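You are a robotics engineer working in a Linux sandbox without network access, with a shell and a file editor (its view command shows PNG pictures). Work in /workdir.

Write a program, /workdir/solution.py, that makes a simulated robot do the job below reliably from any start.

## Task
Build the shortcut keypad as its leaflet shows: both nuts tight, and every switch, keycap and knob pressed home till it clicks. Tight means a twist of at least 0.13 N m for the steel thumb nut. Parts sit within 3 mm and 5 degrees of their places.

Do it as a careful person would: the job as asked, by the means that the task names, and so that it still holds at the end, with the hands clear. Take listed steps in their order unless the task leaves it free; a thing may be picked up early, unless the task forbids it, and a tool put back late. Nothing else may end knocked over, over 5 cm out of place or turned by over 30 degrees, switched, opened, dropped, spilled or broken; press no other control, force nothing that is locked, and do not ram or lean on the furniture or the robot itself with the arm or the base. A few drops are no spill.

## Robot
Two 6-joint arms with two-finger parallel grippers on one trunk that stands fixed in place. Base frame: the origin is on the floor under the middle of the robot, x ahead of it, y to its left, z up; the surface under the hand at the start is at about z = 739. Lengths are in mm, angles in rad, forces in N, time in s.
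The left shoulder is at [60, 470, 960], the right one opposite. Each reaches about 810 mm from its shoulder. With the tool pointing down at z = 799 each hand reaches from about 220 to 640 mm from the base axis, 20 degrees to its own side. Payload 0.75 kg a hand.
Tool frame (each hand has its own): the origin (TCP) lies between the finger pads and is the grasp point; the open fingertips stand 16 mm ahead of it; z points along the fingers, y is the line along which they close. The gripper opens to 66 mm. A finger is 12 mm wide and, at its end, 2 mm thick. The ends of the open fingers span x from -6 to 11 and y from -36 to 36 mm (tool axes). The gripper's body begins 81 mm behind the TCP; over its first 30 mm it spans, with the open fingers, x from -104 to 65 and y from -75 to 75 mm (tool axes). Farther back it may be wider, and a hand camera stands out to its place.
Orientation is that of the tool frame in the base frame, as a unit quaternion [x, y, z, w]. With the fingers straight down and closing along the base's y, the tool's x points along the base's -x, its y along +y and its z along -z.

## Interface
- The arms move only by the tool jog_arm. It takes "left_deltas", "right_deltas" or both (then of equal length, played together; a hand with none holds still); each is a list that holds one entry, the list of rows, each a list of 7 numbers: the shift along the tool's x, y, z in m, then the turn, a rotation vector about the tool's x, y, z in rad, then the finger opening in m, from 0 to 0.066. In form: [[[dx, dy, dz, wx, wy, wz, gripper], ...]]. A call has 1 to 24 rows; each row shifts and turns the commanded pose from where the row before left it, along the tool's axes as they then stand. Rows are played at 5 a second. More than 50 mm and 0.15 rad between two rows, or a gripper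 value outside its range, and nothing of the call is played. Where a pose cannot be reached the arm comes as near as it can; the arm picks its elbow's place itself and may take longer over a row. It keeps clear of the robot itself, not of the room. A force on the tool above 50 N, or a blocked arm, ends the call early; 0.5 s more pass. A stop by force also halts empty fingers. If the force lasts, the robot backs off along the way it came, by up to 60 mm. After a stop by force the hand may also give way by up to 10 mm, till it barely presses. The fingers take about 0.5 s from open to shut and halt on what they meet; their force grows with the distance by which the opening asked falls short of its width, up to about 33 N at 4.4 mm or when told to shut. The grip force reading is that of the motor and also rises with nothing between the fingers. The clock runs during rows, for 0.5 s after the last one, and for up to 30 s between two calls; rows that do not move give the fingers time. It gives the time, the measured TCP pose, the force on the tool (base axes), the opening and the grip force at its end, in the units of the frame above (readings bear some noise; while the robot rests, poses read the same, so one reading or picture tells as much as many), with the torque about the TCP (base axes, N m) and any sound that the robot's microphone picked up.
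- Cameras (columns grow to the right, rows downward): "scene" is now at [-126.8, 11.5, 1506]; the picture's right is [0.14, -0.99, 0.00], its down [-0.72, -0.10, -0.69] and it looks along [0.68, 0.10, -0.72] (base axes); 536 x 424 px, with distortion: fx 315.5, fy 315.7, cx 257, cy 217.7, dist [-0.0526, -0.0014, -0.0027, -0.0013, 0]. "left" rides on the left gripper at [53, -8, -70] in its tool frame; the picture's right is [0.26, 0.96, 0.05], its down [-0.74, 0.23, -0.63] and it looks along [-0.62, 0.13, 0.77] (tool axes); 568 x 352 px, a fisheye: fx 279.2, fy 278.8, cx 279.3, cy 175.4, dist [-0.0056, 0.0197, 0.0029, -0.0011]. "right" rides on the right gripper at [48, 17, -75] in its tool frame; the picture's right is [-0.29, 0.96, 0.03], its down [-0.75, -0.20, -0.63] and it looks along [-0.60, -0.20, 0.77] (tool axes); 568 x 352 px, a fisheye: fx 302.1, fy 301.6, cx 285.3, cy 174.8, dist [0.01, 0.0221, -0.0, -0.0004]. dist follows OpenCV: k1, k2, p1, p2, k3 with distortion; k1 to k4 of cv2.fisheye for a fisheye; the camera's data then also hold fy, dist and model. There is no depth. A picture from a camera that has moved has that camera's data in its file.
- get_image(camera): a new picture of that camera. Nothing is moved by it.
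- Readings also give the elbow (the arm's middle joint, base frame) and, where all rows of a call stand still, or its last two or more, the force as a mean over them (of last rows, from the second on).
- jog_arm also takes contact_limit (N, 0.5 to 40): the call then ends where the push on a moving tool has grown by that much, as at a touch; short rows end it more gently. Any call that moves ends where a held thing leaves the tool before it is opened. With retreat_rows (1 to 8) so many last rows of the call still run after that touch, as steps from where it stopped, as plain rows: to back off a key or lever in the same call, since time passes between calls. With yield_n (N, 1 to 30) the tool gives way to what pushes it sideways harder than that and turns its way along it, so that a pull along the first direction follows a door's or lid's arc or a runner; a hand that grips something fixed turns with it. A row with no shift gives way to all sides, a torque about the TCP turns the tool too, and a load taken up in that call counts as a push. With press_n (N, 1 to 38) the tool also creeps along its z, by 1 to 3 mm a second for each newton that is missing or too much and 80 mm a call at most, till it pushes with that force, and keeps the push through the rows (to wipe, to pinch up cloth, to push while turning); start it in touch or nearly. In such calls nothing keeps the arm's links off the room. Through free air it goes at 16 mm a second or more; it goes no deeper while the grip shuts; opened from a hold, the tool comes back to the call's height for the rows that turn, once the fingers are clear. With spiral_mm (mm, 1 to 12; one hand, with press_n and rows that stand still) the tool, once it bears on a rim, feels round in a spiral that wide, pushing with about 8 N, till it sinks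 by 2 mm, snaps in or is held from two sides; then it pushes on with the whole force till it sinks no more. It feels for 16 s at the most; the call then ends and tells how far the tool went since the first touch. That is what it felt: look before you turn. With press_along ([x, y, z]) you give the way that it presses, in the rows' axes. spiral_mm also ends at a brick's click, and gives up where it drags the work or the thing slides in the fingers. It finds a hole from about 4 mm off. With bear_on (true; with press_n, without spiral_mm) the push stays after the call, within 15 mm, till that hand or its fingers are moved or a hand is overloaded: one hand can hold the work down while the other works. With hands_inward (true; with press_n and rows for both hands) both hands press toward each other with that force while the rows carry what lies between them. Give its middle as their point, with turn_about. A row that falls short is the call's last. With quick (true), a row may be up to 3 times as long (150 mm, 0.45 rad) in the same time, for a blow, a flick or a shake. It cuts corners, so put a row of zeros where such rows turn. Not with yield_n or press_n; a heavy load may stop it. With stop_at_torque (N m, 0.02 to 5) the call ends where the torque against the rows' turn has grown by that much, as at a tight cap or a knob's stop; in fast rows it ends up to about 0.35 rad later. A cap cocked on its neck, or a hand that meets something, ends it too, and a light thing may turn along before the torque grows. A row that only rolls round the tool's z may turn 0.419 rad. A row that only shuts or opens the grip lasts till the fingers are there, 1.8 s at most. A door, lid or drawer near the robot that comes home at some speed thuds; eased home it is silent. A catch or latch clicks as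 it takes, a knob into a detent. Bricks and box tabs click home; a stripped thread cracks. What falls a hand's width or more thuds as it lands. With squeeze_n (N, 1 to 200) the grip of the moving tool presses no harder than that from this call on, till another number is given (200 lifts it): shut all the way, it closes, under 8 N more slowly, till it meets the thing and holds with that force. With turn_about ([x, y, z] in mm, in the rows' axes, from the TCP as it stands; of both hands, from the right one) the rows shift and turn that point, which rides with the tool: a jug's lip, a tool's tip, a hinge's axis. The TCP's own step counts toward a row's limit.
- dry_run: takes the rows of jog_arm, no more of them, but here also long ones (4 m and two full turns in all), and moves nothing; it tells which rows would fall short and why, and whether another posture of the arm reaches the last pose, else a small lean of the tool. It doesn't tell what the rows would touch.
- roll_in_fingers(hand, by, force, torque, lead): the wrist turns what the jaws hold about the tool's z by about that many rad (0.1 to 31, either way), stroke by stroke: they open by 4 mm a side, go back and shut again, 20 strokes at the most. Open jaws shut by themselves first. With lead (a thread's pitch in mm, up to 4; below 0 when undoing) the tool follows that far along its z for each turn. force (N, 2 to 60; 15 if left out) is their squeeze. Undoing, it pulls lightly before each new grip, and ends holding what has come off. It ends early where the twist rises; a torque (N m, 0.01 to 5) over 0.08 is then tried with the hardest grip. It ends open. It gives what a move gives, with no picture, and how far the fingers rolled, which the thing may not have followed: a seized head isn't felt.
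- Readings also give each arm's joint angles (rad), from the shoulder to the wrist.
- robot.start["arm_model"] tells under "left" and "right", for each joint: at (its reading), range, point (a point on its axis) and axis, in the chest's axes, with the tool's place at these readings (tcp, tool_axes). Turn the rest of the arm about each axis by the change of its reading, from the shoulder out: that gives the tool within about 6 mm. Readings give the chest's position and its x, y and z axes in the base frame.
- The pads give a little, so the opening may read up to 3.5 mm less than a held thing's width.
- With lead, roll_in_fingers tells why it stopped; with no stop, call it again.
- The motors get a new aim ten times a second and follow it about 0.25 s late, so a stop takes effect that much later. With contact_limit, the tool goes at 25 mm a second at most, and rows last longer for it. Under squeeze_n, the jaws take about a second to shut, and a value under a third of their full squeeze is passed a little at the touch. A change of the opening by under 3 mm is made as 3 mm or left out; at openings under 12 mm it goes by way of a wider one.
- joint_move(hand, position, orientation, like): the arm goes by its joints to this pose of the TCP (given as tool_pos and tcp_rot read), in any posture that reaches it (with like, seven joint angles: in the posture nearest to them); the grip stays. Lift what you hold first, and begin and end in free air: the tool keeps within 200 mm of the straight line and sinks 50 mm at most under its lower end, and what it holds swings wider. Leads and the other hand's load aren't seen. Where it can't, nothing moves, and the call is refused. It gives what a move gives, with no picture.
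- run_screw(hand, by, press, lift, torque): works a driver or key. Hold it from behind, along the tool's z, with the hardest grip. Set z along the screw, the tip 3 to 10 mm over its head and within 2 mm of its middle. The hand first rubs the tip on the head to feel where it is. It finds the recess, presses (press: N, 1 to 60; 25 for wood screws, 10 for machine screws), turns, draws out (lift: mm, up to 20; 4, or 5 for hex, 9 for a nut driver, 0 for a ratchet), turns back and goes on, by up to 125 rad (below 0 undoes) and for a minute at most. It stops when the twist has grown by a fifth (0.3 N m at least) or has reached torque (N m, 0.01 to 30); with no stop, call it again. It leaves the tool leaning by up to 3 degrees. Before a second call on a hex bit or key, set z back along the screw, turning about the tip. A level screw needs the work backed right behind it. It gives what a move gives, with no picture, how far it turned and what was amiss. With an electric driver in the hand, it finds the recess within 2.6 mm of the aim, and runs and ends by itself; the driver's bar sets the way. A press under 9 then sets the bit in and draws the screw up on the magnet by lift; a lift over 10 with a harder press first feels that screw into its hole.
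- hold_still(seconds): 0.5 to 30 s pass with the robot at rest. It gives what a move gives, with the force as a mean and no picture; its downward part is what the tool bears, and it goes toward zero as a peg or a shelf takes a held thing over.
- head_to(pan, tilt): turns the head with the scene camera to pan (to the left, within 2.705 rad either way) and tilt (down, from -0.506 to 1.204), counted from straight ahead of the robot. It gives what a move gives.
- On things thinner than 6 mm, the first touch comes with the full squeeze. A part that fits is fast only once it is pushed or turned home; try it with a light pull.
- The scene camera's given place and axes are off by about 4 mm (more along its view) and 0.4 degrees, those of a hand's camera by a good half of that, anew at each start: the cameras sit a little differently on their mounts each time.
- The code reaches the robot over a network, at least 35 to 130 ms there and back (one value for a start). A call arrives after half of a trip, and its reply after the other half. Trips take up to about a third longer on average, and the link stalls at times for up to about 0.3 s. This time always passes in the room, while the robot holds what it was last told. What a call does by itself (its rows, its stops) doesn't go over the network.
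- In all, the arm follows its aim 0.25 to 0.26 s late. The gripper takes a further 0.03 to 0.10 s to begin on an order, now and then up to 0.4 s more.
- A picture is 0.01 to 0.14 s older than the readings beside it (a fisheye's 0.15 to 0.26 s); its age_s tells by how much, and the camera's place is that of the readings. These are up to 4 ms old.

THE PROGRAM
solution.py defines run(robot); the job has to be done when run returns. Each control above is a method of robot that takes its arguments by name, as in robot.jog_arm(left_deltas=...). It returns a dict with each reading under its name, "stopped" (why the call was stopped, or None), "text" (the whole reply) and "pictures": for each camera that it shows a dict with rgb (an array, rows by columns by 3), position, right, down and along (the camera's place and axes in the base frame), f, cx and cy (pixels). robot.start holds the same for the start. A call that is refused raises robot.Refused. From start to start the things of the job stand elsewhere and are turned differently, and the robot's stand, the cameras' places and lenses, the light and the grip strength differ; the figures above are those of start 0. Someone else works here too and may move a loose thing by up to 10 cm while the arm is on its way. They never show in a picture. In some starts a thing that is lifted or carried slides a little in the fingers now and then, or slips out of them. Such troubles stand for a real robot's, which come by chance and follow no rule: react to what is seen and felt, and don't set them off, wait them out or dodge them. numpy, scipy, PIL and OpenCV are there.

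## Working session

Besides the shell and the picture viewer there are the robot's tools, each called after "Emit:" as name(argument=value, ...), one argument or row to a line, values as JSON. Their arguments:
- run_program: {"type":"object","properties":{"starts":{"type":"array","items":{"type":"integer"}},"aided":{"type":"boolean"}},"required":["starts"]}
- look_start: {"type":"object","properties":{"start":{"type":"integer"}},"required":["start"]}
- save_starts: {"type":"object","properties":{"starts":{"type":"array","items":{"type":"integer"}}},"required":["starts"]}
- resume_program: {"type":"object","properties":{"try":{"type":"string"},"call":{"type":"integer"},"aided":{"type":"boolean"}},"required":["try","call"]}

Start 0 reads:
t: 0.0
left_tool_pos: [449.3, 291.7, 979.6]
left_tcp_rot: [0.0, 1.0, 0.004, -0.006]
left_contact_force: [0.2, -0.2, 0.1]
left_torque: [0.01, 0.04, -0.01]
left_finger_gap: 66.0
left_gripper_force: 0.0
left_joint angles: [0.429, 0.265, 0.0, 1.489, -0.002, 1.401, 0.429]
left_elbow: [184.1, 413.0, 1234.2]
right_tool_pos: [349.6, -54.9, 995.7]
right_tcp_rot: [-0.001, 1.0, -0.006, -0.004]
right_contact_force: [-0.3, 0.4, -0.3]
right_torque: [-0.03, 0.0, 0.03]
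right_finger_gap: 66.0
right_gripper_force: 0.1
right_joint angles: [0.962, 0.559, 0.0, 0.97, 0.0, 1.628, 0.96]
right_elbow: [179.9, -297.9, 1183.1]
chest position: [-0.1, -0.2, 959.8]
chest axes: [[1.0, 0.0, 0.0], [0.0, 1.0, 0.0], [0.0, 0.0, 1.0]]
head pan, tilt: [0.141, 0.812]
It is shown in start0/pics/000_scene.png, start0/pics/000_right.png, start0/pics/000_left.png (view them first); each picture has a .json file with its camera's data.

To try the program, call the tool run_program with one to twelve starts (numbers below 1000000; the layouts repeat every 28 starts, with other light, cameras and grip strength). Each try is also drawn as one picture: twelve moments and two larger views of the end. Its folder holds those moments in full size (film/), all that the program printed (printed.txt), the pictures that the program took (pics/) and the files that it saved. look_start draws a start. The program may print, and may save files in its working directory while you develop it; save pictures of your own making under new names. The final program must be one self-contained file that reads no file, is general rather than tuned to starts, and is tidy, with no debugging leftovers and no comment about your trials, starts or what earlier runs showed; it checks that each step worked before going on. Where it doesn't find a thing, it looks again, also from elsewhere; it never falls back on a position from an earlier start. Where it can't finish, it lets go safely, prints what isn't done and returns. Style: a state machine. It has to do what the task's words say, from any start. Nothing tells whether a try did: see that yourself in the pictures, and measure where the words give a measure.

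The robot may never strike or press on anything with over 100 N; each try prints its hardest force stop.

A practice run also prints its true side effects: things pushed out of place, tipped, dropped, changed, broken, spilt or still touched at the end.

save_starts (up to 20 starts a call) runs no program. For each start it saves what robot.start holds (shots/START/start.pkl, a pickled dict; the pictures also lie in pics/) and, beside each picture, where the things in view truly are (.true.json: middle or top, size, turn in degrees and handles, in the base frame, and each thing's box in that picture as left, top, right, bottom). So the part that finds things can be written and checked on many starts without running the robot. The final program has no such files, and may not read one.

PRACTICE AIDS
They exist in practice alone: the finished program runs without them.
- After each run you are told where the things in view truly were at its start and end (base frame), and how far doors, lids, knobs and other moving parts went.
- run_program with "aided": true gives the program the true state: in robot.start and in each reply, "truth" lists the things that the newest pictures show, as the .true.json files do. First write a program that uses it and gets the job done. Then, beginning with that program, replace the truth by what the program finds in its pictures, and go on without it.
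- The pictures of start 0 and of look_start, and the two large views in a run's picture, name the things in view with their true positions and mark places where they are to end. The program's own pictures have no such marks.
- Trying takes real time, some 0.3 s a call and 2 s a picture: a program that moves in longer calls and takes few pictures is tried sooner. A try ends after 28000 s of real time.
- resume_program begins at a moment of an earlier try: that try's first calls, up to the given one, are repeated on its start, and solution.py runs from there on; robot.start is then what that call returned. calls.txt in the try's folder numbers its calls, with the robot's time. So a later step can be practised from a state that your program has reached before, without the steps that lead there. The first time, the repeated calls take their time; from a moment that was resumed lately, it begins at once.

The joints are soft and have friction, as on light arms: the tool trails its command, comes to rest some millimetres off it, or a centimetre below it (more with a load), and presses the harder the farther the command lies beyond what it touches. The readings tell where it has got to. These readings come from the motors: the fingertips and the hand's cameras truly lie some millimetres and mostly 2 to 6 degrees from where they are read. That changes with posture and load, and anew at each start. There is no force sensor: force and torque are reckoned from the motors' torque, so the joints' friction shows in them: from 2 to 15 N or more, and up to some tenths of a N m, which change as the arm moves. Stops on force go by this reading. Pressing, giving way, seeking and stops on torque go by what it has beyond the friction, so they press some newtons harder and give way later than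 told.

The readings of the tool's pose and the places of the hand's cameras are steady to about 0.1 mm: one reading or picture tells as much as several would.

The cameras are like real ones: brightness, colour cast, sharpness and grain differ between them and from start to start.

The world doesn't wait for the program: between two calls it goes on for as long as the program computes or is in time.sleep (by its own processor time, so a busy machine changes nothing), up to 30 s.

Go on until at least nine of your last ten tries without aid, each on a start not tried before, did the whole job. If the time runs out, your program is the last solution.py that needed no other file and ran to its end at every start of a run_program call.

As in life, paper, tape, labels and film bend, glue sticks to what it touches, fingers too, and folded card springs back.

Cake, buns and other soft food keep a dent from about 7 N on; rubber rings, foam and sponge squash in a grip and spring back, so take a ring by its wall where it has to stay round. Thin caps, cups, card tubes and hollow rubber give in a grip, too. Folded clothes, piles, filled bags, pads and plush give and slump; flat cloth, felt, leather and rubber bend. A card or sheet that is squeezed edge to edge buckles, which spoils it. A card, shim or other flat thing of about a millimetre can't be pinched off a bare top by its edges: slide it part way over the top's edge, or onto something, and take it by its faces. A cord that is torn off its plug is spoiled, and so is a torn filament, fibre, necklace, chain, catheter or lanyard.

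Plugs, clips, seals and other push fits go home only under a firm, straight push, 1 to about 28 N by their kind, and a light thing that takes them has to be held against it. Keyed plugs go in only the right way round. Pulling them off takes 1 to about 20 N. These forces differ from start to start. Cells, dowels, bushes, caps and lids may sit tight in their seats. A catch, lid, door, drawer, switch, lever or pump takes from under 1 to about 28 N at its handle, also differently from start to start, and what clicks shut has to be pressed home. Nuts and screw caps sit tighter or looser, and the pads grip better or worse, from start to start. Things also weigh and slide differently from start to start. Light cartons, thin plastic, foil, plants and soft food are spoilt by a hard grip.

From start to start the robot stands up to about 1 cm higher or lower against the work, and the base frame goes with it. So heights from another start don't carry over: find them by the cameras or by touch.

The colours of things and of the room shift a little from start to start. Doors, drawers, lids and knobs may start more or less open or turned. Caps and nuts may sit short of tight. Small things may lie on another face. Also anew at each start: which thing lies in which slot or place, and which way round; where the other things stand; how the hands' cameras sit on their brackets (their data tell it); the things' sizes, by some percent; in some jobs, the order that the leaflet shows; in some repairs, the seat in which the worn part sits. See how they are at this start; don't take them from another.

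```bash
cd /workdir; ls -laR . | head -50; cat start0/pics/*.json; nproc; python3 -c "import cv2, scipy, numpy, sys; print(cv2.__version__, scipy.__version__, numpy.__version__, sys.version)"
```

```text
.:
total 16
drwxr-xr-x  4 agent agent 4096 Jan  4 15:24 .
drwxr-xr-x 22 root  root  4096 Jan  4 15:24 ..
drwxr-xr-x  2 agent agent 4096 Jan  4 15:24 pics
drwxr-xr-x  3 agent agent 4096 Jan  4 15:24 start0

./pics:
total 8
drwxr-xr-x 2 agent agent 4096 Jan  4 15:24 .
drwxr-xr-x 4 agent agent 4096 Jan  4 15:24 ..

./start0:
total 12
drwxr-xr-x 3 agent agent 4096 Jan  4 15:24 .
drwxr-xr-x 4 agent agent 4096 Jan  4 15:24 ..
drwxr-xr-x 2 agent agent 4096 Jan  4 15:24 pics

./start0/pics:
total 928
drwxr-xr-x 2 agent agent   4096 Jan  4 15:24 .
drwxr-xr-x 3 agent agent   4096 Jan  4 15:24 ..
-rw-r--r-- 1 agent agent    272 Jan  1  1970 000_left.json
-rw-r--r-- 1 agent agent 307783 Jan  1  1970 000_left.png
-rw-r--r-- 1 agent agent    270 Jan  1  1970 000_right.json
-rw-r--r-- 1 agent agent 264585 Jan  1  1970 000_right.png
-rw-r--r-- 1 agent agent    274 Jan  1  1970 000_scene.json
-rw-r--r-- 1 agent agent 349944 Jan  1  1970 000_scene.png
{"position": [396.5, 283.5, 1049.1], "right": [-0.2655, 0.9633, -0.0393], "down": [0.7472, 0.2314, 0.623], "along": [0.6092, 0.136, -0.7812], "f": 279.2, "cx": 279.3, "cy": 175.4, "fy": 278.8, "dist": [-0.0056, 0.0197, 0.0029, -0.0011], "model": "fisheye", "age_s": 0.235}{"position": [302.5, -37.6, 1071.0], "right": [0.2828, 0.9582, -0.0436], "down": [0.7532, -0.1936, 0.6286], "along": [0.5939, -0.2106, -0.7766], "f": 302.1, "cx": 285.3, "cy": 174.8, "fy": 301.6, "dist": [0.01, 0.0221, -0.0, -0.0004], "model": "fisheye", "age_s": 0.216}{"position": [-126.8, 11.5, 1506.0], "right": [0.1411, -0.99, 0.0], "down": [-0.7176, -0.1023, -0.689], "along":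 [0.6821, 0.0972, -0.7248], "f": 315.5, "cx": 257.0, "cy": 217.7, "fy": 315.7, "dist": [-0.0526, -0.0014, -0.0027, -0.0013, 0], "model": "radial", "age_s": 0.027}2
4.12.0 1.16.1 2.3.5 3.13.15 (main, Aug  5 2026, 12:25:43) [GCC 15.3.0]
```

View /workdir/start0/pics/000_scene.png

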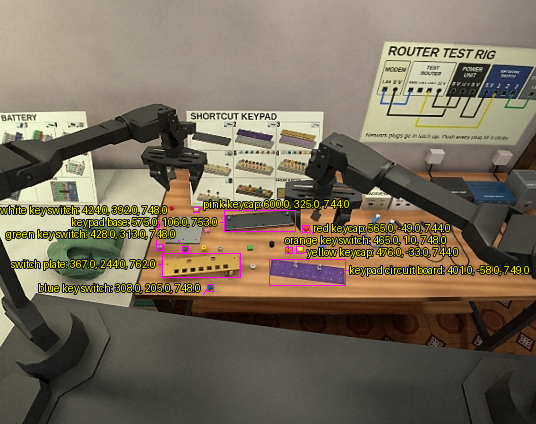

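View /workdir/start0/pics/000_right.png

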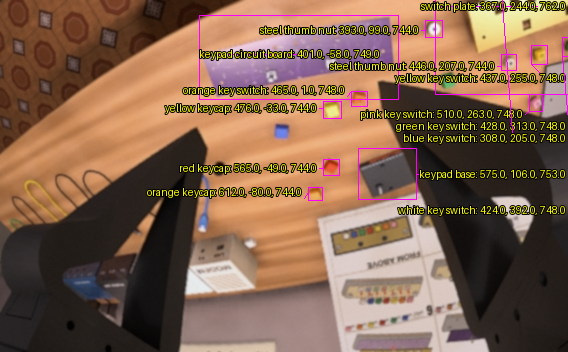

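View /workdir/start0/pics/000_left.png

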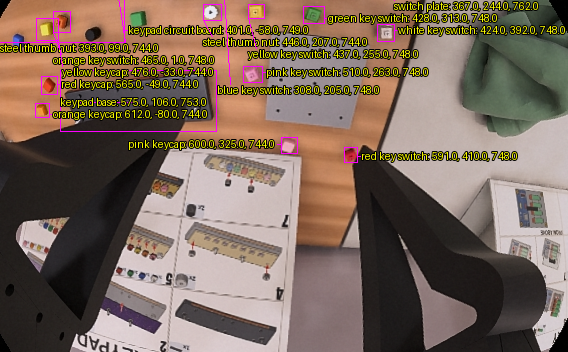

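Emit:
save_starts(
  starts=[0,1,2,3,4,5,6,7,8,9,10,11],
)

```text
shots/0: start.pkl, pics/000_scene.true.json, pics/000_right.true.json, pics/000_left.true.json
shots/1: start.pkl, pics/000_scene.true.json, pics/000_right.true.json, pics/000_left.true.json
shots/2: start.pkl, pics/000_scene.true.json, pics/000_right.true.json, pics/000_left.true.json
shots/3: start.pkl, pics/000_scene.true.json, pics/000_right.true.json, pics/000_left.true.json
shots/4: start.pkl, pics/000_scene.true.json, pics/000_right.true.json, pics/000_left.true.json
shots/5: start.pkl, pics/000_scene.true.json, pics/000_right.true.json, pics/000_left.true.json
shots/6: start.pkl, pics/000_scene.true.json, pics/000_right.true.json, pics/000_left.true.json
shots/7: start.pkl, pics/000_scene.true.json, pics/000_right.true.json, pics/000_left.true.json
shots/8: start.pkl, pics/000_scene.true.json, pics/000_right.true.json, pics/000_left.true.json
shots/9: start.pkl, pics/000_scene.true.json, pics/000_right.true.json, pics/000_left.true.json
shots/10: start.pkl, pics/000_scene.true.json, pics/000_right.true.json, pics/000_left.true.json
shots/11: start.pkl, pics/000_scene.true.json, pics/000_right.true.json, pics/000_left.true.json
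```

Emit:
look_start(
  start=0,
)

```text
t: 0.0
left_tool_pos: [449.3, 291.7, 979.6]
left_tcp_rot: [0.0, 1.0, 0.004, -0.006]
left_contact_force: [0.2, -0.2, 0.1]
left_torque: [0.01, 0.04, -0.01]
left_finger_gap: 66.0
left_gripper_force: 0.0
left_joint angles: [0.429, 0.265, 0.0, 1.489, -0.002, 1.401, 0.429]
left_elbow: [184.1, 413.0, 1234.2]
right_tool_pos: [349.6, -54.9, 995.7]
right_tcp_rot: [-0.001, 1.0, -0.006, -0.004]
right_contact_force: [-0.3, 0.4, -0.3]
right_torque: [-0.03, 0.0, 0.03]
right_finger_gap: 66.0
right_gripper_force: 0.1
right_joint angles: [0.962, 0.559, 0.0, 0.97, 0.0, 1.628, 0.96]
right_elbow: [179.9, -297.9, 1183.1]
chest position: [-0.1, -0.2, 959.8]
chest axes: [[1.0, 0.0, 0.0], [0.0, 1.0, 0.0], [0.0, 0.0, 1.0]]
head pan, tilt: [0.141, 0.812]
pictures: runs/002_start0/pics/000_scene.png, runs/002_start0/pics/000_right.png, runs/002_start0/pics/000_left.png
```

```bash
cd /workdir; ls shots/0/pics; python3 -c "
import json
for s in [0,1]:
  d=json.load(open(f'shots/{s}/pics/000_scene.true.json'))
  print(type(d))
  if isinstance(d,dict):
    for k,v in d.items():
      if isinstance(v,list):
        print(k)
        for x in v: print('  ',x)
      else: print(k,v)
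  else:
    for x in d: print(x)
"
python3 -c "
import pickle
d=pickle.load(open('/workdir/shots/0/start.pkl','rb'))
for k,v in d.items():
  if k=='pictures':
    for c,p in v.items():
      print(c,{a:(b if a!='rgb' else b.shape) for a,b in p.items()})
  else: print(k,':',v)
"
```

```text
000_left.json
000_left.png
000_left.true.json
000_right.json
000_right.png
000_right.true.json
000_scene.json
000_scene.png
000_scene.true.json
<class 'dict'>
time_s 0.0
things
   {'name': 'keypad base', 'centre': [575.0, 106.0, 753.0], 'size': [226.0, 65.0, 29.0], 'yaw': -76.0, 'tilt': 0, 'foot_top_z': [739.0, 768.0], 'box': [224, 210, 295, 231]}
   {'name': 'keypad circuit board', 'centre': [401.0, -58.0, 749.0], 'size': [215.0, 56.0, 20.0], 'yaw': -91.0, 'tilt': 0, 'foot_top_z': [739.0, 759.0], 'box': [269, 259, 345, 285]}
   {'name': 'switch plate', 'centre': [367.0, 244.0, 762.0], 'size': [215.0, 56.0, 5.0], 'yaw': -75.0, 'tilt': 0, 'foot_top_z': [759.0, 764.0], 'box': [162, 253, 240, 277]}
   {'name': 'steel thumb nut', 'centre': [446.0, 207.0, 744.0], 'size': [15.0, 15.0, 10.0], 'yaw': 48.0, 'tilt': 0, 'foot_top_z': [739.0, 748.0]}
   {'name': 'steel thumb nut', 'centre': [393.0, 99.0, 744.0], 'size': [15.0, 15.0, 10.0], 'yaw': -71.0, 'tilt': 0, 'foot_top_z': [739.0, 748.0]}
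   {'name': 'pink key switch', 'centre': [510.0, 263.0, 748.0], 'size': [15.0, 15.0, 17.0], 'yaw': -145.0, 'tilt': 0, 'foot_top_z': [739.0, 756.0]}
   {'name': 'orange key switch', 'centre': [465.0, 1.0, 748.0], 'size': [15.0, 15.0, 17.0], 'yaw': -21.0, 'tilt': 0, 'foot_top_z': [739.0, 756.0], 'box': [285, 247, 292, 253]}
   {'name': 'yellow key switch', 'centre': [437.0, 255.0, 748.0], 'size': [15.0, 15.0, 17.0], 'yaw': 15.0, 'tilt': 0, 'foot_top_z': [739.0, 756.0]}
   {'name': 'red key switch', 'centre': [591.0, 410.0, 748.0], 'size': [15.0, 15.0, 17.0], 'yaw': 41.0, 'tilt': 0, 'foot_top_z': [739.0, 756.0]}
   {'name': 'green key switch', 'centre': [428.0, 313.0, 748.0], 'size': [15.0, 15.0, 17.0], 'yaw': -95.0, 'tilt': 0, 'foot_top_z': [739.0, 756.0], 'box': [182, 246, 188, 252]}
   {'name': 'blue key switch', 'centre': [308.0, 205.0, 748.0], 'size': [15.0, 15.0, 17.0], 'yaw': -52.0, 'tilt': 0, 'foot_top_z': [739.0, 756.0], 'box': [207, 284, 213, 291]}
   {'name': 'white key switch', 'centre': [424.0, 392.0, 748.0], 'size': [15.0, 15.0, 17.0], 'yaw': 22.0, 'tilt': 0, 'foot_top_z': [739.0, 756.0], 'box': [156, 244, 162, 250]}
   {'name': 'pink keycap', 'centre': [600.0, 325.0, 744.0], 'size': [17.0, 17.0, 9.0], 'yaw': 82.0, 'tilt': 0, 'foot_top_z': [739.0, 748.0], 'box': [193, 207, 199, 212]}
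   {'name': 'orange keycap', 'centre': [612.0, -80.0, 744.0], 'size': [17.0, 17.0, 9.0], 'yaw': 96.0, 'tilt': 0, 'foot_top_z': [739.0, 748.0]}
   {'name': 'yellow keycap', 'centre': [476.0, -33.0, 744.0], 'size': [17.0, 17.0, 9.0], 'yaw': 4.0, 'tilt': 0, 'foot_top_z': [739.0, 748.0], 'box': [296, 246, 303, 253]}
   {'name': 'red keycap', 'centre': [565.0, -49.0, 744.0], 'size': [17.0, 17.0, 9.0], 'yaw': -130.0, 'tilt': 0, 'foot_top_z': [739.0, 748.0], 'box': [302, 225, 309, 232]}
<class 'dict'>
time_s 0.0
things
   {'name': 'keypad base', 'centre': [494.0, -1.0, 752.0], 'size': [232.0, 67.0, 30.0], 'yaw': -85.0, 'tilt': 0, 'foot_top_z': [737.0, 767.0], 'box': [222, 200, 286, 223]}
   {'name': 'keypad circuit board', 'centre': [346.0, 177.0, 757.0], 'size': [220.0, 57.0, 21.0], 'yaw': -64.0, 'tilt': 0, 'foot_top_z': [747.0, 768.0], 'box': [168, 229, 237, 270]}
   {'name': 'switch plate', 'centre': [314.0, -190.0, 749.0], 'size': [220.0, 57.0, 5.0], 'yaw': 76.0, 'tilt': 0, 'foot_top_z': [746.0, 751.0], 'box': [279, 236, 347, 260]}
   {'name': 'steel thumb nut', 'centre': [465.0, -174.0, 742.0], 'size': [16.0, 15.0, 10.0], 'yaw': 56.0, 'tilt': 0, 'foot_top_z': [737.0, 747.0]}
   {'name': 'steel thumb nut', 'centre': [572.0, 221.0, 742.0], 'size': [16.0, 15.0, 10.0], 'yaw': -149.0, 'tilt': 0, 'foot_top_z': [737.0, 747.0]}
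   {'name': 'green key switch', 'centre': [416.0, 35.0, 746.0], 'size': [15.0, 15.0, 18.0], 'yaw': 60.0, 'tilt': 0, 'foot_top_z': [737.0, 755.0]}
   {'name': 'orange key switch', 'centre': [461.0, 257.0, 752.0], 'size': [15.0, 15.0, 18.0], 'yaw': 134.0, 'tilt': 0, 'foot_top_z': [743.0, 761.0], 'box': [181, 219, 186, 225]}
   {'name': 'yellow key switch', 'centre': [394.0, -56.0, 746.0], 'size': [15.0, 15.0, 18.0], 'yaw': 91.0, 'tilt': 0, 'foot_top_z': [737.0, 755.0], 'box': [269, 230, 273, 234]}
   {'name': 'red key switch', 'centre': [448.0, 192.0, 752.0], 'size': [15.0, 15.0, 18.0], 'yaw': 60.0, 'tilt': 0, 'foot_top_z': [743.0, 761.0], 'box': [198, 221, 204, 226]}
   {'name': 'pink key switch', 'centre': [591.0, 260.0, 746.0], 'size': [15.0, 15.0, 18.0], 'yaw': 177.0, 'tilt': 0, 'foot_top_z': [737.0, 755.0]}
   {'name': 'blue key switch', 'centre': [492.0, 200.0, 752.0], 'size': [15.0, 15.0, 18.0], 'yaw': 117.0, 'tilt': 0, 'foot_top_z': [743.0, 761.0]}
   {'name': 'white key switch', 'centre': [524.0, 286.0, 746.0], 'size': [15.0, 15.0, 18.0], 'yaw': 114.0, 'tilt': 0, 'foot_top_z': [737.0, 755.0]}
   {'name': 'green keycap', 'centre': [400.0, -214.0, 742.0], 'size': [18.0, 18.0, 10.0], 'yaw': 123.0, 'tilt': 0, 'foot_top_z': [737.0, 747.0], 'box': [311, 225, 317, 231]}
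   {'name': 'orange keycap', 'centre': [565.0, 89.0, 742.0], 'size': [18.0, 18.0, 10.0], 'yaw': 62.0, 'tilt': 0, 'foot_top_z': [737.0, 747.0], 'box': [227, 197, 234, 202]}
   {'name': 'yellow keycap', 'centre': [435.0, -232.0, 742.0], 'size': [18.0, 18.0, 10.0], 'yaw': 84.0, 'tilt': 0, 'foot_top_z': [737.0, 747.0], 'box': [314, 217, 320, 222]}
   {'name': 'red keycap', 'centre': [569.0, -257.0, 742.0], 'size': [18.0, 18.0, 10.0], 'yaw': -84.0, 'tilt': 0, 'foot_top_z': [737.0, 747.0], 'box': [313, 190, 319, 195]}
stopped : None
text : t: 0.0
left_tool_pos: [449.3, 291.7, 979.6]
left_tcp_rot: [0.0, 1.0, 0.004, -0.006]
left_contact_force: [0.2, -0.2, 0.1]
left_torque: [0.01, 0.04, -0.01]
left_finger_gap: 66.0
left_gripper_force: 0.0
left_joint angles: [0.429, 0.265, 0.0, 1.489, -0.002, 1.401, 0.429]
left_elbow: [184.1, 413.0, 1234.2]
right_tool_pos: [349.6, -54.9, 995.7]
right_tcp_rot: [-0.001, 1.0, -0.006, -0.004]
right_contact_force: [-0.3, 0.4, -0.3]
right_torque: [-0.03, 0.0, 0.03]
right_finger_gap: 66.0
right_gripper_force: 0.1
right_joint angles: [0.962, 0.559, 0.0, 0.97, 0.0, 1.628, 0.96]
right_elbow: [179.9, -297.9, 1183.1]
chest position: [-0.1, -0.2, 959.8]
chest axes: [[1.0, 0.0, 0.0], [0.0, 1.0, 0.0], [0.0, 0.0, 1.0]]
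head pan, tilt: [0.141, 0.812]
t : 0.0
left_tool_pos : [449.3, 291.7, 979.6]
left_tcp_rot : [0.0, 1.0, 0.004, -0.006]
left_contact_force : [0.2, -0.2, 0.1]
left_torque : [0.01, 0.04, -0.01]
left_finger_gap : 66.0
left_gripper_force : 0.0
left_joint angles : [0.429, 0.265, 0.0, 1.489, -0.002, 1.401, 0.429]
left_elbow : [184.1, 413.0, 1234.2]
right_tool_pos : [349.6, -54.9, 995.7]
right_tcp_rot : [-0.001, 1.0, -0.006, -0.004]
right_contact_force : [-0.3, 0.4, -0.3]
right_torque : [-0.03, 0.0, 0.03]
right_finger_gap : 66.0
right_gripper_force : 0.1
right_joint angles : [0.962, 0.559, 0.0, 0.97, 0.0, 1.628, 0.96]
right_elbow : [179.9, -297.9, 1183.1]
chest position : [-0.1, -0.2, 959.8]
chest axes : [[1.0, 0.0, 0.0], [0.0, 1.0, 0.0], [0.0, 0.0, 1.0]]
head pan, tilt : [0.141, 0.812]
scene {'position': array([-126.8,   11.5, 1506. ]), 'right': array([ 0.1411, -0.99  ,  0.    ]), 'down': array([-0.7176, -0.1023, -0.689 ]), 'along': array([ 0.6821,  0.0972, -0.7248]), 'f': 315.5, 'cx': 257.0, 'cy': 217.7, 'fy': 315.7, 'dist': array([-0.0526, -0.0014, -0.0027, -0.0013,  0.    ]), 'model': 'radial', 'age_s': 0.027, 'rgb': (424, 536, 3)}
right {'position': array([ 302.5,  -37.6, 1071. ]), 'right': array([ 0.2828,  0.9582, -0.0436]), 'down': array([ 0.7532, -0.1936,  0.6286]), 'along': array([ 0.5939, -0.2106, -0.7766]), 'f': 302.1, 'cx': 285.3, 'cy': 174.8, 'fy': 301.6, 'dist': array([ 0.01  ,  0.0221, -0.    , -0.0004]), 'model': 'fisheye', 'age_s': 0.216, 'rgb': (352, 568, 3)}
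left {'position': array([ 396.5,  283.5, 1049.1]), 'right': array([-0.2655,  0.9633, -0.0393]), 'down': array([0.7472, 0.2314, 0.623 ]), 'along': array([ 0.6092,  0.136 , -0.7812]), 'f': 279.2, 'cx': 279.3, 'cy': 175.4, 'fy': 278.8, 'dist': array([-0.0056,  0.0197,  0.0029, -0.0011]), 'model': 'fisheye', 'age_s': 0.235, 'rgb': (352, 568, 3)}
arm_model : {'left': {'at': [0.42953, 0.26459, 0.0, 1.48877, -0.00105, 1.40237, 0.42865], 'range': [[-3.05433, 3.05433], [-1.81514, 1.22173], [0.0, 0.0], [0.03491, 3.10669], [-3.05433, 3.05433], [-1.8326, 2.19911], [-3.05433, 3.05433]], 'point': [[60.0, 470.0, -48.1], [60.0, 470.0, 0.0], [60.0, 470.0, 0.0], [183.6, 413.4, 274.0], [362.4, 331.5, 237.7], [451.8, 290.6, 219.5], [450.5, 291.3, 114.8]], 'axis': [[0.0, 0.0, -1.0], [0.4164, 0.9092, 0.0], [0.0, 0.0, 0.0], [0.4164, 0.9092, 0.0], [-0.8941, 0.4095, 0.1815], [0.4166, 0.9091, 0.0011], [0.0123, -0.0069, 0.9999]], 'slides': [False, False, False, False, False, False, False], 'tcp': [449.4, 291.9, 19.8], 'tool_axes': [[-0.9999, 0.0002, 0.0115], [0.0003, 1.0, 0.0069], [-0.0115, 0.0069, -0.9999]]}, 'right': {'at': [0.9615, 0.55868, 0.0, 0.96988, 0.00087, 1.62892, 0.95958], 'range': [[-3.05433, 3.05433], [-1.81514, 1.22173], [0.0, 0.0], [0.03491, 3.10669], [-3.05433, 3.05433], [-1.8326, 2.19911], [-3.05433, 3.05433]], 'point': [[60.0, -470.0, -48.0], [60.0, -470.0, 0.0], [60.0, -470.0, 0.0], [179.9, -298.2, 222.8], [294.2, -134.3, 231.3], [351.4, -52.4, 235.5], [350.4, -53.7, 130.8]], 'axis': [[0.0, 0.0, 1.0], [-0.8201, 0.5722, 0.0], [0.0, 0.0, 0.0], [-0.8201, 0.5722, 0.0], [0.5717, 0.8193, 0.0423], [-0.8201, 0.5722, 0.0008], [-0.0097, -0.0125, -0.9999]], 'slides': [False, False, False, False, False, False, False], 'tcp': [349.6, -54.9, 35.8], 'tool_axes': [[-1.0, -0.0011, 0.0089], [-0.0013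, 0.9999, -0.0125], [-0.0089, -0.0125, -0.9999]]}}
```

```bash
cd /workdir; mkdir -p tmp; python3 -c "
import cv2
im=cv2.imread('shots/0/pics/000_scene.png')
cv2.imwrite('tmp/a.png',cv2.resize(im[100:320,130:400],None,fx=5,fy=5,interpolation=cv2.INTER_CUBIC))
"
```

```text
(no output)
```

View /workdir/tmp/a.png

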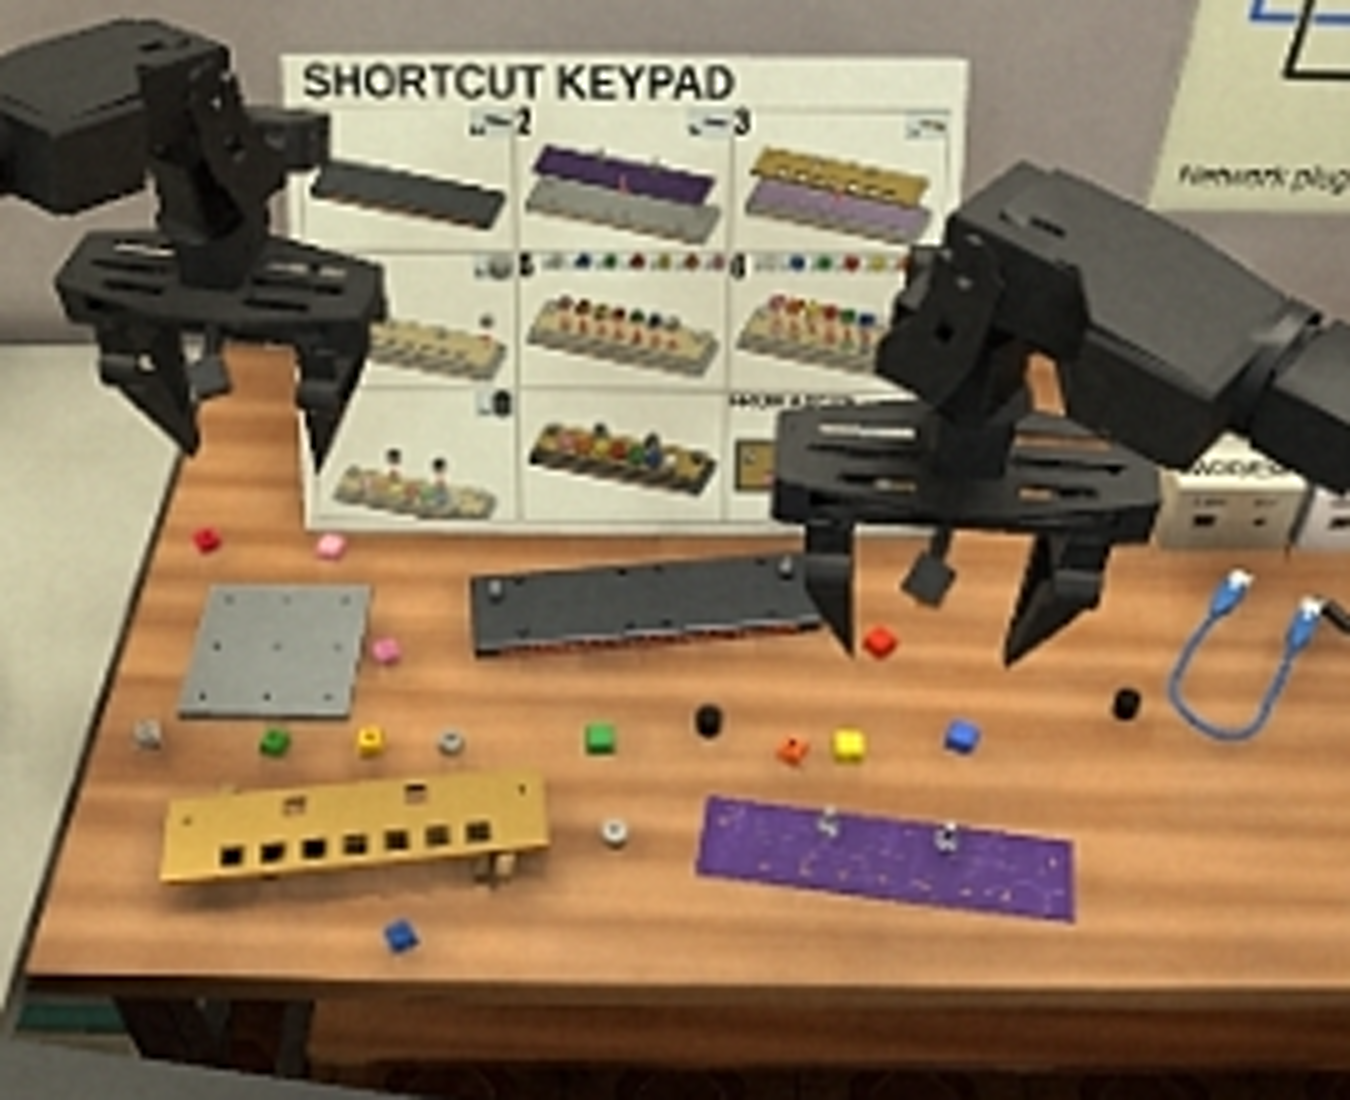

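```bash
cd /workdir; python3 -c "
import cv2, numpy as np
for g in range(2):
  ims=[]
  for s in range(g*6,g*6+6):
    im=cv2.imread(f'shots/{s}/pics/000_scene.png')
    print(im.shape)
    im=cv2.resize(im[80:320,100:440],None,fx=2.3,fy=2.3,interpolation=cv2.INTER_CUBIC)
    cv2.putText(im,str(s),(10,30),0,1,(0,255,255),2)
    ims.append(im)
  cv2.imwrite(f'tmp/m{g}.png',np.vstack([np.hstack(ims[i:i+2]) for i in (0,2,4)]))
"
python3 -c "
import json
for s in range(12):
  names={}
  for c in ['scene','left','right']:
    d=json.load(open(f'/workdir/shots/{s}/pics/000_{c}.true.json'))
    for x in d['things']: names[(x['name'],tuple(x['centre']))]=x
  print(s,len(names))
  for k,x in names.items():
    if 'switch' in k[0] and 'plate' not in k[0] and x['tilt']==0 or 'keycap' in k[0] and x['tilt']==0: continue
    print('   ',{a:b for a,b in x.items() if a!='box'})
  print('   ',sorted(set(k[0] for k in names)))
"

```

```text
(424, 536, 3)
(424, 536, 3)
(424, 536, 3)
(424, 536, 3)
(424, 536, 3)
(424, 536, 3)
(424, 536, 3)
(424, 536, 3)
(424, 536, 3)
(424, 536, 3)
(424, 536, 3)
(424, 536, 3)
0 16
    {'name': 'keypad base', 'centre': [575.0, 106.0, 753.0], 'size': [226.0, 65.0, 29.0], 'yaw': -76.0, 'tilt': 0, 'foot_top_z': [739.0, 768.0]}
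    {'name': 'keypad circuit board', 'centre': [401.0, -58.0, 749.0], 'size': [215.0, 56.0, 20.0], 'yaw': -91.0, 'tilt': 0, 'foot_top_z': [739.0, 759.0]}
    {'name': 'switch plate', 'centre': [367.0, 244.0, 762.0], 'size': [215.0, 56.0, 5.0], 'yaw': -75.0, 'tilt': 0, 'foot_top_z': [759.0, 764.0]}
    {'name': 'steel thumb nut', 'centre': [446.0, 207.0, 744.0], 'size': [15.0, 15.0, 10.0], 'yaw': 48.0, 'tilt': 0, 'foot_top_z': [739.0, 748.0]}
    {'name': 'steel thumb nut', 'centre': [393.0, 99.0, 744.0], 'size': [15.0, 15.0, 10.0], 'yaw': -71.0, 'tilt': 0, 'foot_top_z': [739.0, 748.0]}
    ['blue key switch', 'green key switch', 'keypad base', 'keypad circuit board', 'orange key switch', 'orange keycap', 'pink key switch', 'pink keycap', 'red key switch', 'red keycap', 'steel thumb nut', 'switch plate', 'white key switch', 'yellow key switch', 'yellow keycap']
1 16
    {'name': 'keypad base', 'centre': [494.0, -1.0, 752.0], 'size': [232.0, 67.0, 30.0], 'yaw': -85.0, 'tilt': 0, 'foot_top_z': [737.0, 767.0]}
    {'name': 'keypad circuit board', 'centre': [346.0, 177.0, 757.0], 'size': [220.0, 57.0, 21.0], 'yaw': -64.0, 'tilt': 0, 'foot_top_z': [747.0, 768.0]}
    {'name': 'switch plate', 'centre': [314.0, -190.0, 749.0], 'size': [220.0, 57.0, 5.0], 'yaw': 76.0, 'tilt': 0, 'foot_top_z': [746.0, 751.0]}
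    {'name': 'steel thumb nut', 'centre': [465.0, -174.0, 742.0], 'size': [16.0, 15.0, 10.0], 'yaw': 56.0, 'tilt': 0, 'foot_top_z': [737.0, 747.0]}
    {'name': 'steel thumb nut', 'centre': [572.0, 221.0, 742.0], 'size': [16.0, 15.0, 10.0], 'yaw': -149.0, 'tilt': 0, 'foot_top_z': [737.0, 747.0]}
    ['blue key switch', 'green key switch', 'green keycap', 'keypad base', 'keypad circuit board', 'orange key switch', 'orange keycap', 'pink key switch', 'red key switch', 'red keycap', 'steel thumb nut', 'switch plate', 'white key switch', 'yellow key switch', 'yellow keycap']
2 16
    {'name': 'keypad base', 'centre': [531.0, 34.0, 744.0], 'size': [227.0, 65.0, 29.0], 'yaw': -92.0, 'tilt': 0, 'foot_top_z': [730.0, 759.0]}
    {'name': 'keypad circuit board', 'centre': [365.0, 137.0, 749.0], 'size': [216.0, 56.0, 20.0], 'yaw': -90.0, 'tilt': 0, 'foot_top_z': [739.0, 760.0]}
    {'name': 'switch plate', 'centre': [425.0, -112.0, 743.0], 'size': [216.0, 56.0, 5.0], 'yaw': -91.0, 'tilt': 0, 'foot_top_z': [740.0, 745.0]}
    {'name': 'steel thumb nut', 'centre': [530.0, -259.0, 734.0], 'size': [15.0, 15.0, 10.0], 'yaw': -25.0, 'tilt': 0, 'foot_top_z': [729.0, 739.0]}
    {'name': 'steel thumb nut', 'centre': [414.0, -268.0, 734.0], 'size': [15.0, 15.0, 10.0], 'yaw': -9.0, 'tilt': 0, 'foot_top_z': [729.0, 739.0]}
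    ['blue key switch', 'green key switch', 'keypad base', 'keypad circuit board', 'orange key switch', 'orange keycap', 'pink key switch', 'pink keycap', 'red key switch', 'red keycap', 'steel thumb nut', 'switch plate', 'white key switch', 'yellow key switch', 'yellow keycap']
3 16
    {'name': 'keypad base', 'centre': [469.0, -45.0, 740.0], 'size': [222.0, 64.0, 28.0], 'yaw': 96.0, 'tilt': 0, 'foot_top_z': [725.0, 754.0]}
    {'name': 'keypad circuit board', 'centre': [330.0, 227.0, 745.0], 'size': [211.0, 55.0, 20.0], 'yaw': -82.0, 'tilt': 0, 'foot_top_z': [736.0, 755.0]}
    {'name': 'switch plate', 'centre': [315.0, -3.0, 738.0], 'size': [211.0, 55.0, 5.0], 'yaw': 90.0, 'tilt': 0, 'foot_top_z': [736.0, 741.0]}
    {'name': 'steel thumb nut', 'centre': [266.0, 269.0, 730.0], 'size': [15.0, 14.0, 9.0], 'yaw': 94.0, 'tilt': 0, 'foot_top_z': [725.0, 735.0]}
    {'name': 'steel thumb nut', 'centre': [555.0, -6.0, 730.0], 'size': [15.0, 14.0, 9.0], 'yaw': 0.0, 'tilt': 0, 'foot_top_z': [725.0, 735.0]}
    ['blue key switch', 'blue keycap', 'green key switch', 'green keycap', 'keypad base', 'keypad circuit board', 'orange key switch', 'orange keycap', 'pink keycap', 'red key switch', 'steel thumb nut', 'switch plate', 'white key switch', 'yellow key switch', 'yellow keycap']
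4 16
    {'name': 'keypad base', 'centre': [475.0, -86.0, 752.0], 'size': [231.0, 67.0, 30.0], 'yaw': -95.0, 'tilt': 0, 'foot_top_z': [737.0, 767.0]}
    {'name': 'keypad circuit board', 'centre': [287.0, -186.0, 747.0], 'size': [219.0, 57.0, 21.0], 'yaw': 77.0, 'tilt': 0, 'foot_top_z': [737.0, 758.0]}
    {'name': 'switch plate', 'centre': [338.0, 82.0, 759.0], 'size': [219.0, 57.0, 5.0], 'yaw': -93.0, 'tilt': 0, 'foot_top_z': [757.0, 761.0]}
    {'name': 'steel thumb nut', 'centre': [473.0, -448.0, 742.0], 'size': [16.0, 15.0, 10.0], 'yaw': 71.0, 'tilt': 0, 'foot_top_z': [737.0, 747.0]}
    {'name': 'steel thumb nut', 'centre': [362.0, -318.0, 742.0], 'size': [16.0, 15.0, 10.0], 'yaw': 114.0, 'tilt': 0, 'foot_top_z': [737.0, 747.0]}
    ['blue key switch', 'blue keycap', 'green key switch', 'green keycap', 'keypad base', 'keypad circuit board', 'orange key switch', 'pink key switch', 'pink keycap', 'red key switch', 'steel thumb nut', 'switch plate', 'white key switch', 'yellow key switch', 'yellow keycap']
5 16
    {'name': 'keypad base', 'centre': [502.0, 78.0, 755.0], 'size': [232.0, 67.0, 30.0], 'yaw': -74.0, 'tilt': 0, 'foot_top_z': [740.0, 770.0]}
    {'name': 'keypad circuit board', 'centre': [366.0, -99.0, 751.0], 'size': [220.0, 57.0, 21.0], 'yaw': 100.0, 'tilt': 0, 'foot_top_z': [740.0, 761.0]}
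    {'name': 'switch plate', 'centre': [313.0, 185.0, 762.0], 'size': [220.0, 57.0, 5.0], 'yaw': -81.0, 'tilt': 0, 'foot_top_z': [760.0, 765.0]}
    {'name': 'steel thumb nut', 'centre': [477.0, -75.0, 745.0], 'size': [16.0, 15.0, 10.0], 'yaw': 101.0, 'tilt': 0, 'foot_top_z': [741.0, 750.0]}
    {'name': 'steel thumb nut', 'centre': [429.0, 37.0, 745.0], 'size': [16.0, 15.0, 10.0], 'yaw': -140.0, 'tilt': 0, 'foot_top_z': [741.0, 750.0]}
    ['blue key switch', 'green key switch', 'green keycap', 'keypad base', 'keypad circuit board', 'orange key switch', 'orange keycap', 'pink key switch', 'red key switch', 'red keycap', 'steel thumb nut', 'switch plate', 'white key switch', 'yellow key switch', 'yellow keycap']
6 16
    {'name': 'keypad base', 'centre': [459.0, -68.0, 752.0], 'size': [230.0, 66.0, 30.0], 'yaw': -91.0, 'tilt': 0, 'foot_top_z': [737.0, 767.0]}
    {'name': 'keypad circuit board', 'centre': [278.0, 200.0, 756.0], 'size': [219.0, 57.0, 21.0], 'yaw': 102.0, 'tilt': 4, 'foot_top_z': [737.0, 775.0]}
    {'name': 'switch plate', 'centre': [339.0, -151.0, 750.0], 'size': [219.0, 57.0, 5.0], 'yaw': -90.0, 'tilt': 0, 'foot_top_z': [747.0, 752.0]}
    {'name': 'steel thumb nut', 'centre': [285.0, -145.0, 742.0], 'size': [16.0, 15.0, 10.0], 'yaw': -5.0, 'tilt': 0, 'foot_top_z': [737.0, 747.0]}
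    ['blue key switch', 'green key switch', 'green keycap', 'keypad base', 'keypad circuit board', 'orange key switch', 'orange keycap', 'pink key switch', 'pink keycap', 'red key switch', 'red keycap', 'steel thumb nut', 'switch plate', 'white key switch', 'yellow key switch', 'yellow keycap']
7 16
    {'name': 'keypad base', 'centre': [434.0, -18.0, 752.0], 'size': [218.0, 63.0, 28.0], 'yaw': -67.0, 'tilt': 0, 'foot_top_z': [738.0, 766.0]}
    {'name': 'keypad circuit board', 'centre': [581.0, 357.0, 747.0], 'size': [207.0, 54.0, 20.0], 'yaw': -174.0, 'tilt': 0, 'foot_top_z': [738.0, 757.0]}
    {'name': 'switch plate', 'centre': [320.0, -108.0, 750.0], 'size': [207.0, 54.0, 5.0], 'yaw': 92.0, 'tilt': 0, 'foot_top_z': [747.0, 752.0]}
    {'name': 'steel thumb nut', 'centre': [252.0, -30.0, 742.0], 'size': [15.0, 14.0, 9.0], 'yaw': -169.0, 'tilt': 0, 'foot_top_z': [738.0, 747.0]}
    {'name': 'steel thumb nut', 'centre': [516.0, -221.0, 742.0], 'size': [15.0, 14.0, 9.0], 'yaw': -148.0, 'tilt': 0, 'foot_top_z': [738.0, 747.0]}
    ['blue key switch', 'blue keycap', 'green key switch', 'green keycap', 'keypad base', 'keypad circuit board', 'orange key switch', 'orange keycap', 'pink key switch', 'red key switch', 'steel thumb nut', 'switch plate', 'white key switch', 'yellow key switch', 'yellow keycap']
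8 16
    {'name': 'keypad base', 'centre': [493.0, 134.0, 752.0], 'size': [235.0, 68.0, 30.0], 'yaw': -88.0, 'tilt': 0, 'foot_top_z': [737.0, 767.0]}
    {'name': 'keypad circuit board', 'centre': [318.0, 273.0, 757.0], 'size': [223.0, 58.0, 21.0], 'yaw': 92.0, 'tilt': 0, 'foot_top_z': [747.0, 768.0]}
    {'name': 'switch plate', 'centre': [331.0, -36.0, 749.0], 'size': [223.0, 58.0, 5.0], 'yaw': 91.0, 'tilt': 0, 'foot_top_z': [746.0, 751.0]}
    {'name': 'steel thumb nut', 'centre': [406.0, -73.0, 742.0], 'size': [16.0, 15.0, 10.0], 'yaw': 161.0, 'tilt': 0, 'foot_top_z': [737.0, 747.0]}
    {'name': 'steel thumb nut', 'centre': [403.0, 9.0, 742.0], 'size': [16.0, 15.0, 10.0], 'yaw': 64.0, 'tilt': 0, 'foot_top_z': [737.0, 747.0]}
    ['blue key switch', 'blue keycap', 'green key switch', 'green keycap', 'keypad base', 'keypad circuit board', 'orange keycap', 'pink key switch', 'pink keycap', 'red keycap', 'steel thumb nut', 'switch plate', 'white key switch', 'yellow key switch', 'yellow keycap']
9 16
    {'name': 'keypad base', 'centre': [474.0, 52.0, 751.0], 'size': [220.0, 63.0, 28.0], 'yaw': 91.0, 'tilt': 0, 'foot_top_z': [737.0, 765.0]}
    {'name': 'keypad circuit board', 'centre': [282.0, 250.0, 756.0], 'size': [208.0, 54.0, 20.0], 'yaw': -92.0, 'tilt': 3, 'foot_top_z': [741.0, 771.0]}
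    {'name': 'switch plate', 'centre': [339.0, -83.0, 749.0], 'size': [208.0, 54.0, 5.0], 'yaw': -73.0, 'tilt': 0, 'foot_top_z': [747.0, 751.0]}
    {'name': 'steel thumb nut', 'centre': [371.0, 158.0, 742.0], 'size': [15.0, 14.0, 9.0], 'yaw': 155.0, 'tilt': 0, 'foot_top_z': [737.0, 746.0]}
    {'name': 'steel thumb nut', 'centre': [483.0, -131.0, 742.0], 'size': [15.0, 14.0, 9.0], 'yaw': 83.0, 'tilt': 0, 'foot_top_z': [737.0, 746.0]}
    ['blue key switch', 'blue keycap', 'green key switch', 'green keycap', 'keypad base', 'keypad circuit board', 'orange key switch', 'orange keycap', 'pink key switch', 'red key switch', 'steel thumb nut', 'switch plate', 'white key switch', 'yellow key switch', 'yellow keycap']
10 16
    {'name': 'keypad base', 'centre': [490.0, 88.0, 743.0], 'size': [232.0, 67.0, 30.0], 'yaw': -79.0, 'tilt': 0, 'foot_top_z': [728.0, 758.0]}
    {'name': 'keypad circuit board', 'centre': [296.0, 234.0, 747.0], 'size': [220.0, 57.0, 21.0], 'yaw': -90.0, 'tilt': 3, 'foot_top_z': [732.0, 763.0]}
    {'name': 'switch plate', 'centre': [323.0, -42.0, 741.0], 'size': [220.0, 57.0, 5.0], 'yaw': 89.0, 'tilt': 0, 'foot_top_z': [739.0, 743.0]}
    {'name': 'steel thumb nut', 'centre': [462.0, 412.0, 733.0], 'size': [16.0, 15.0, 10.0], 'yaw': -1.0, 'tilt': 0, 'foot_top_z': [728.0, 738.0]}
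    {'name': 'steel thumb nut', 'centre': [425.0, 95.0, 733.0], 'size': [16.0, 15.0, 10.0], 'yaw': -27.0, 'tilt': 0, 'foot_top_z': [728.0, 738.0]}
    ['blue key switch', 'green key switch', 'green keycap', 'keypad base', 'keypad circuit board', 'orange key switch', 'orange keycap', 'pink key switch', 'pink keycap', 'red key switch', 'steel thumb nut', 'switch plate', 'white key switch', 'yellow key switch', 'yellow keycap']
11 16
    {'name': 'keypad base', 'centre': [559.0, -103.0, 748.0], 'size': [233.0, 67.0, 30.0], 'yaw': 97.0, 'tilt': 0, 'foot_top_z': [733.0, 763.0]}
    {'name': 'keypad circuit board', 'centre': [364.0, -204.0, 743.0], 'size': [221.0, 57.0, 21.0], 'yaw': 93.0, 'tilt': 0, 'foot_top_z': [733.0, 754.0]}
    {'name': 'switch plate', 'centre': [488.0, 87.0, 751.0], 'size': [221.0, 57.0, 5.0], 'yaw': 28.0, 'tilt': 6, 'foot_top_z': [741.0, 761.0]}
    {'name': 'steel thumb nut', 'centre': [712.0, -302.0, 738.0], 'size': [16.0, 15.0, 10.0], 'yaw': -108.0, 'tilt': 0, 'foot_top_z': [733.0, 743.0]}
    {'name': 'steel thumb nut', 'centre': [480.0, -398.0, 738.0], 'size': [16.0, 15.0, 10.0], 'yaw': 34.0, 'tilt': 0, 'foot_top_z': [733.0, 743.0]}
    ['blue key switch', 'blue keycap', 'green key switch', 'green keycap', 'keypad base', 'keypad circuit board', 'orange key switch', 'orange keycap', 'pink key switch', 'red key switch', 'steel thumb nut', 'switch plate', 'white key switch', 'yellow key switch', 'yellow keycap']
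```

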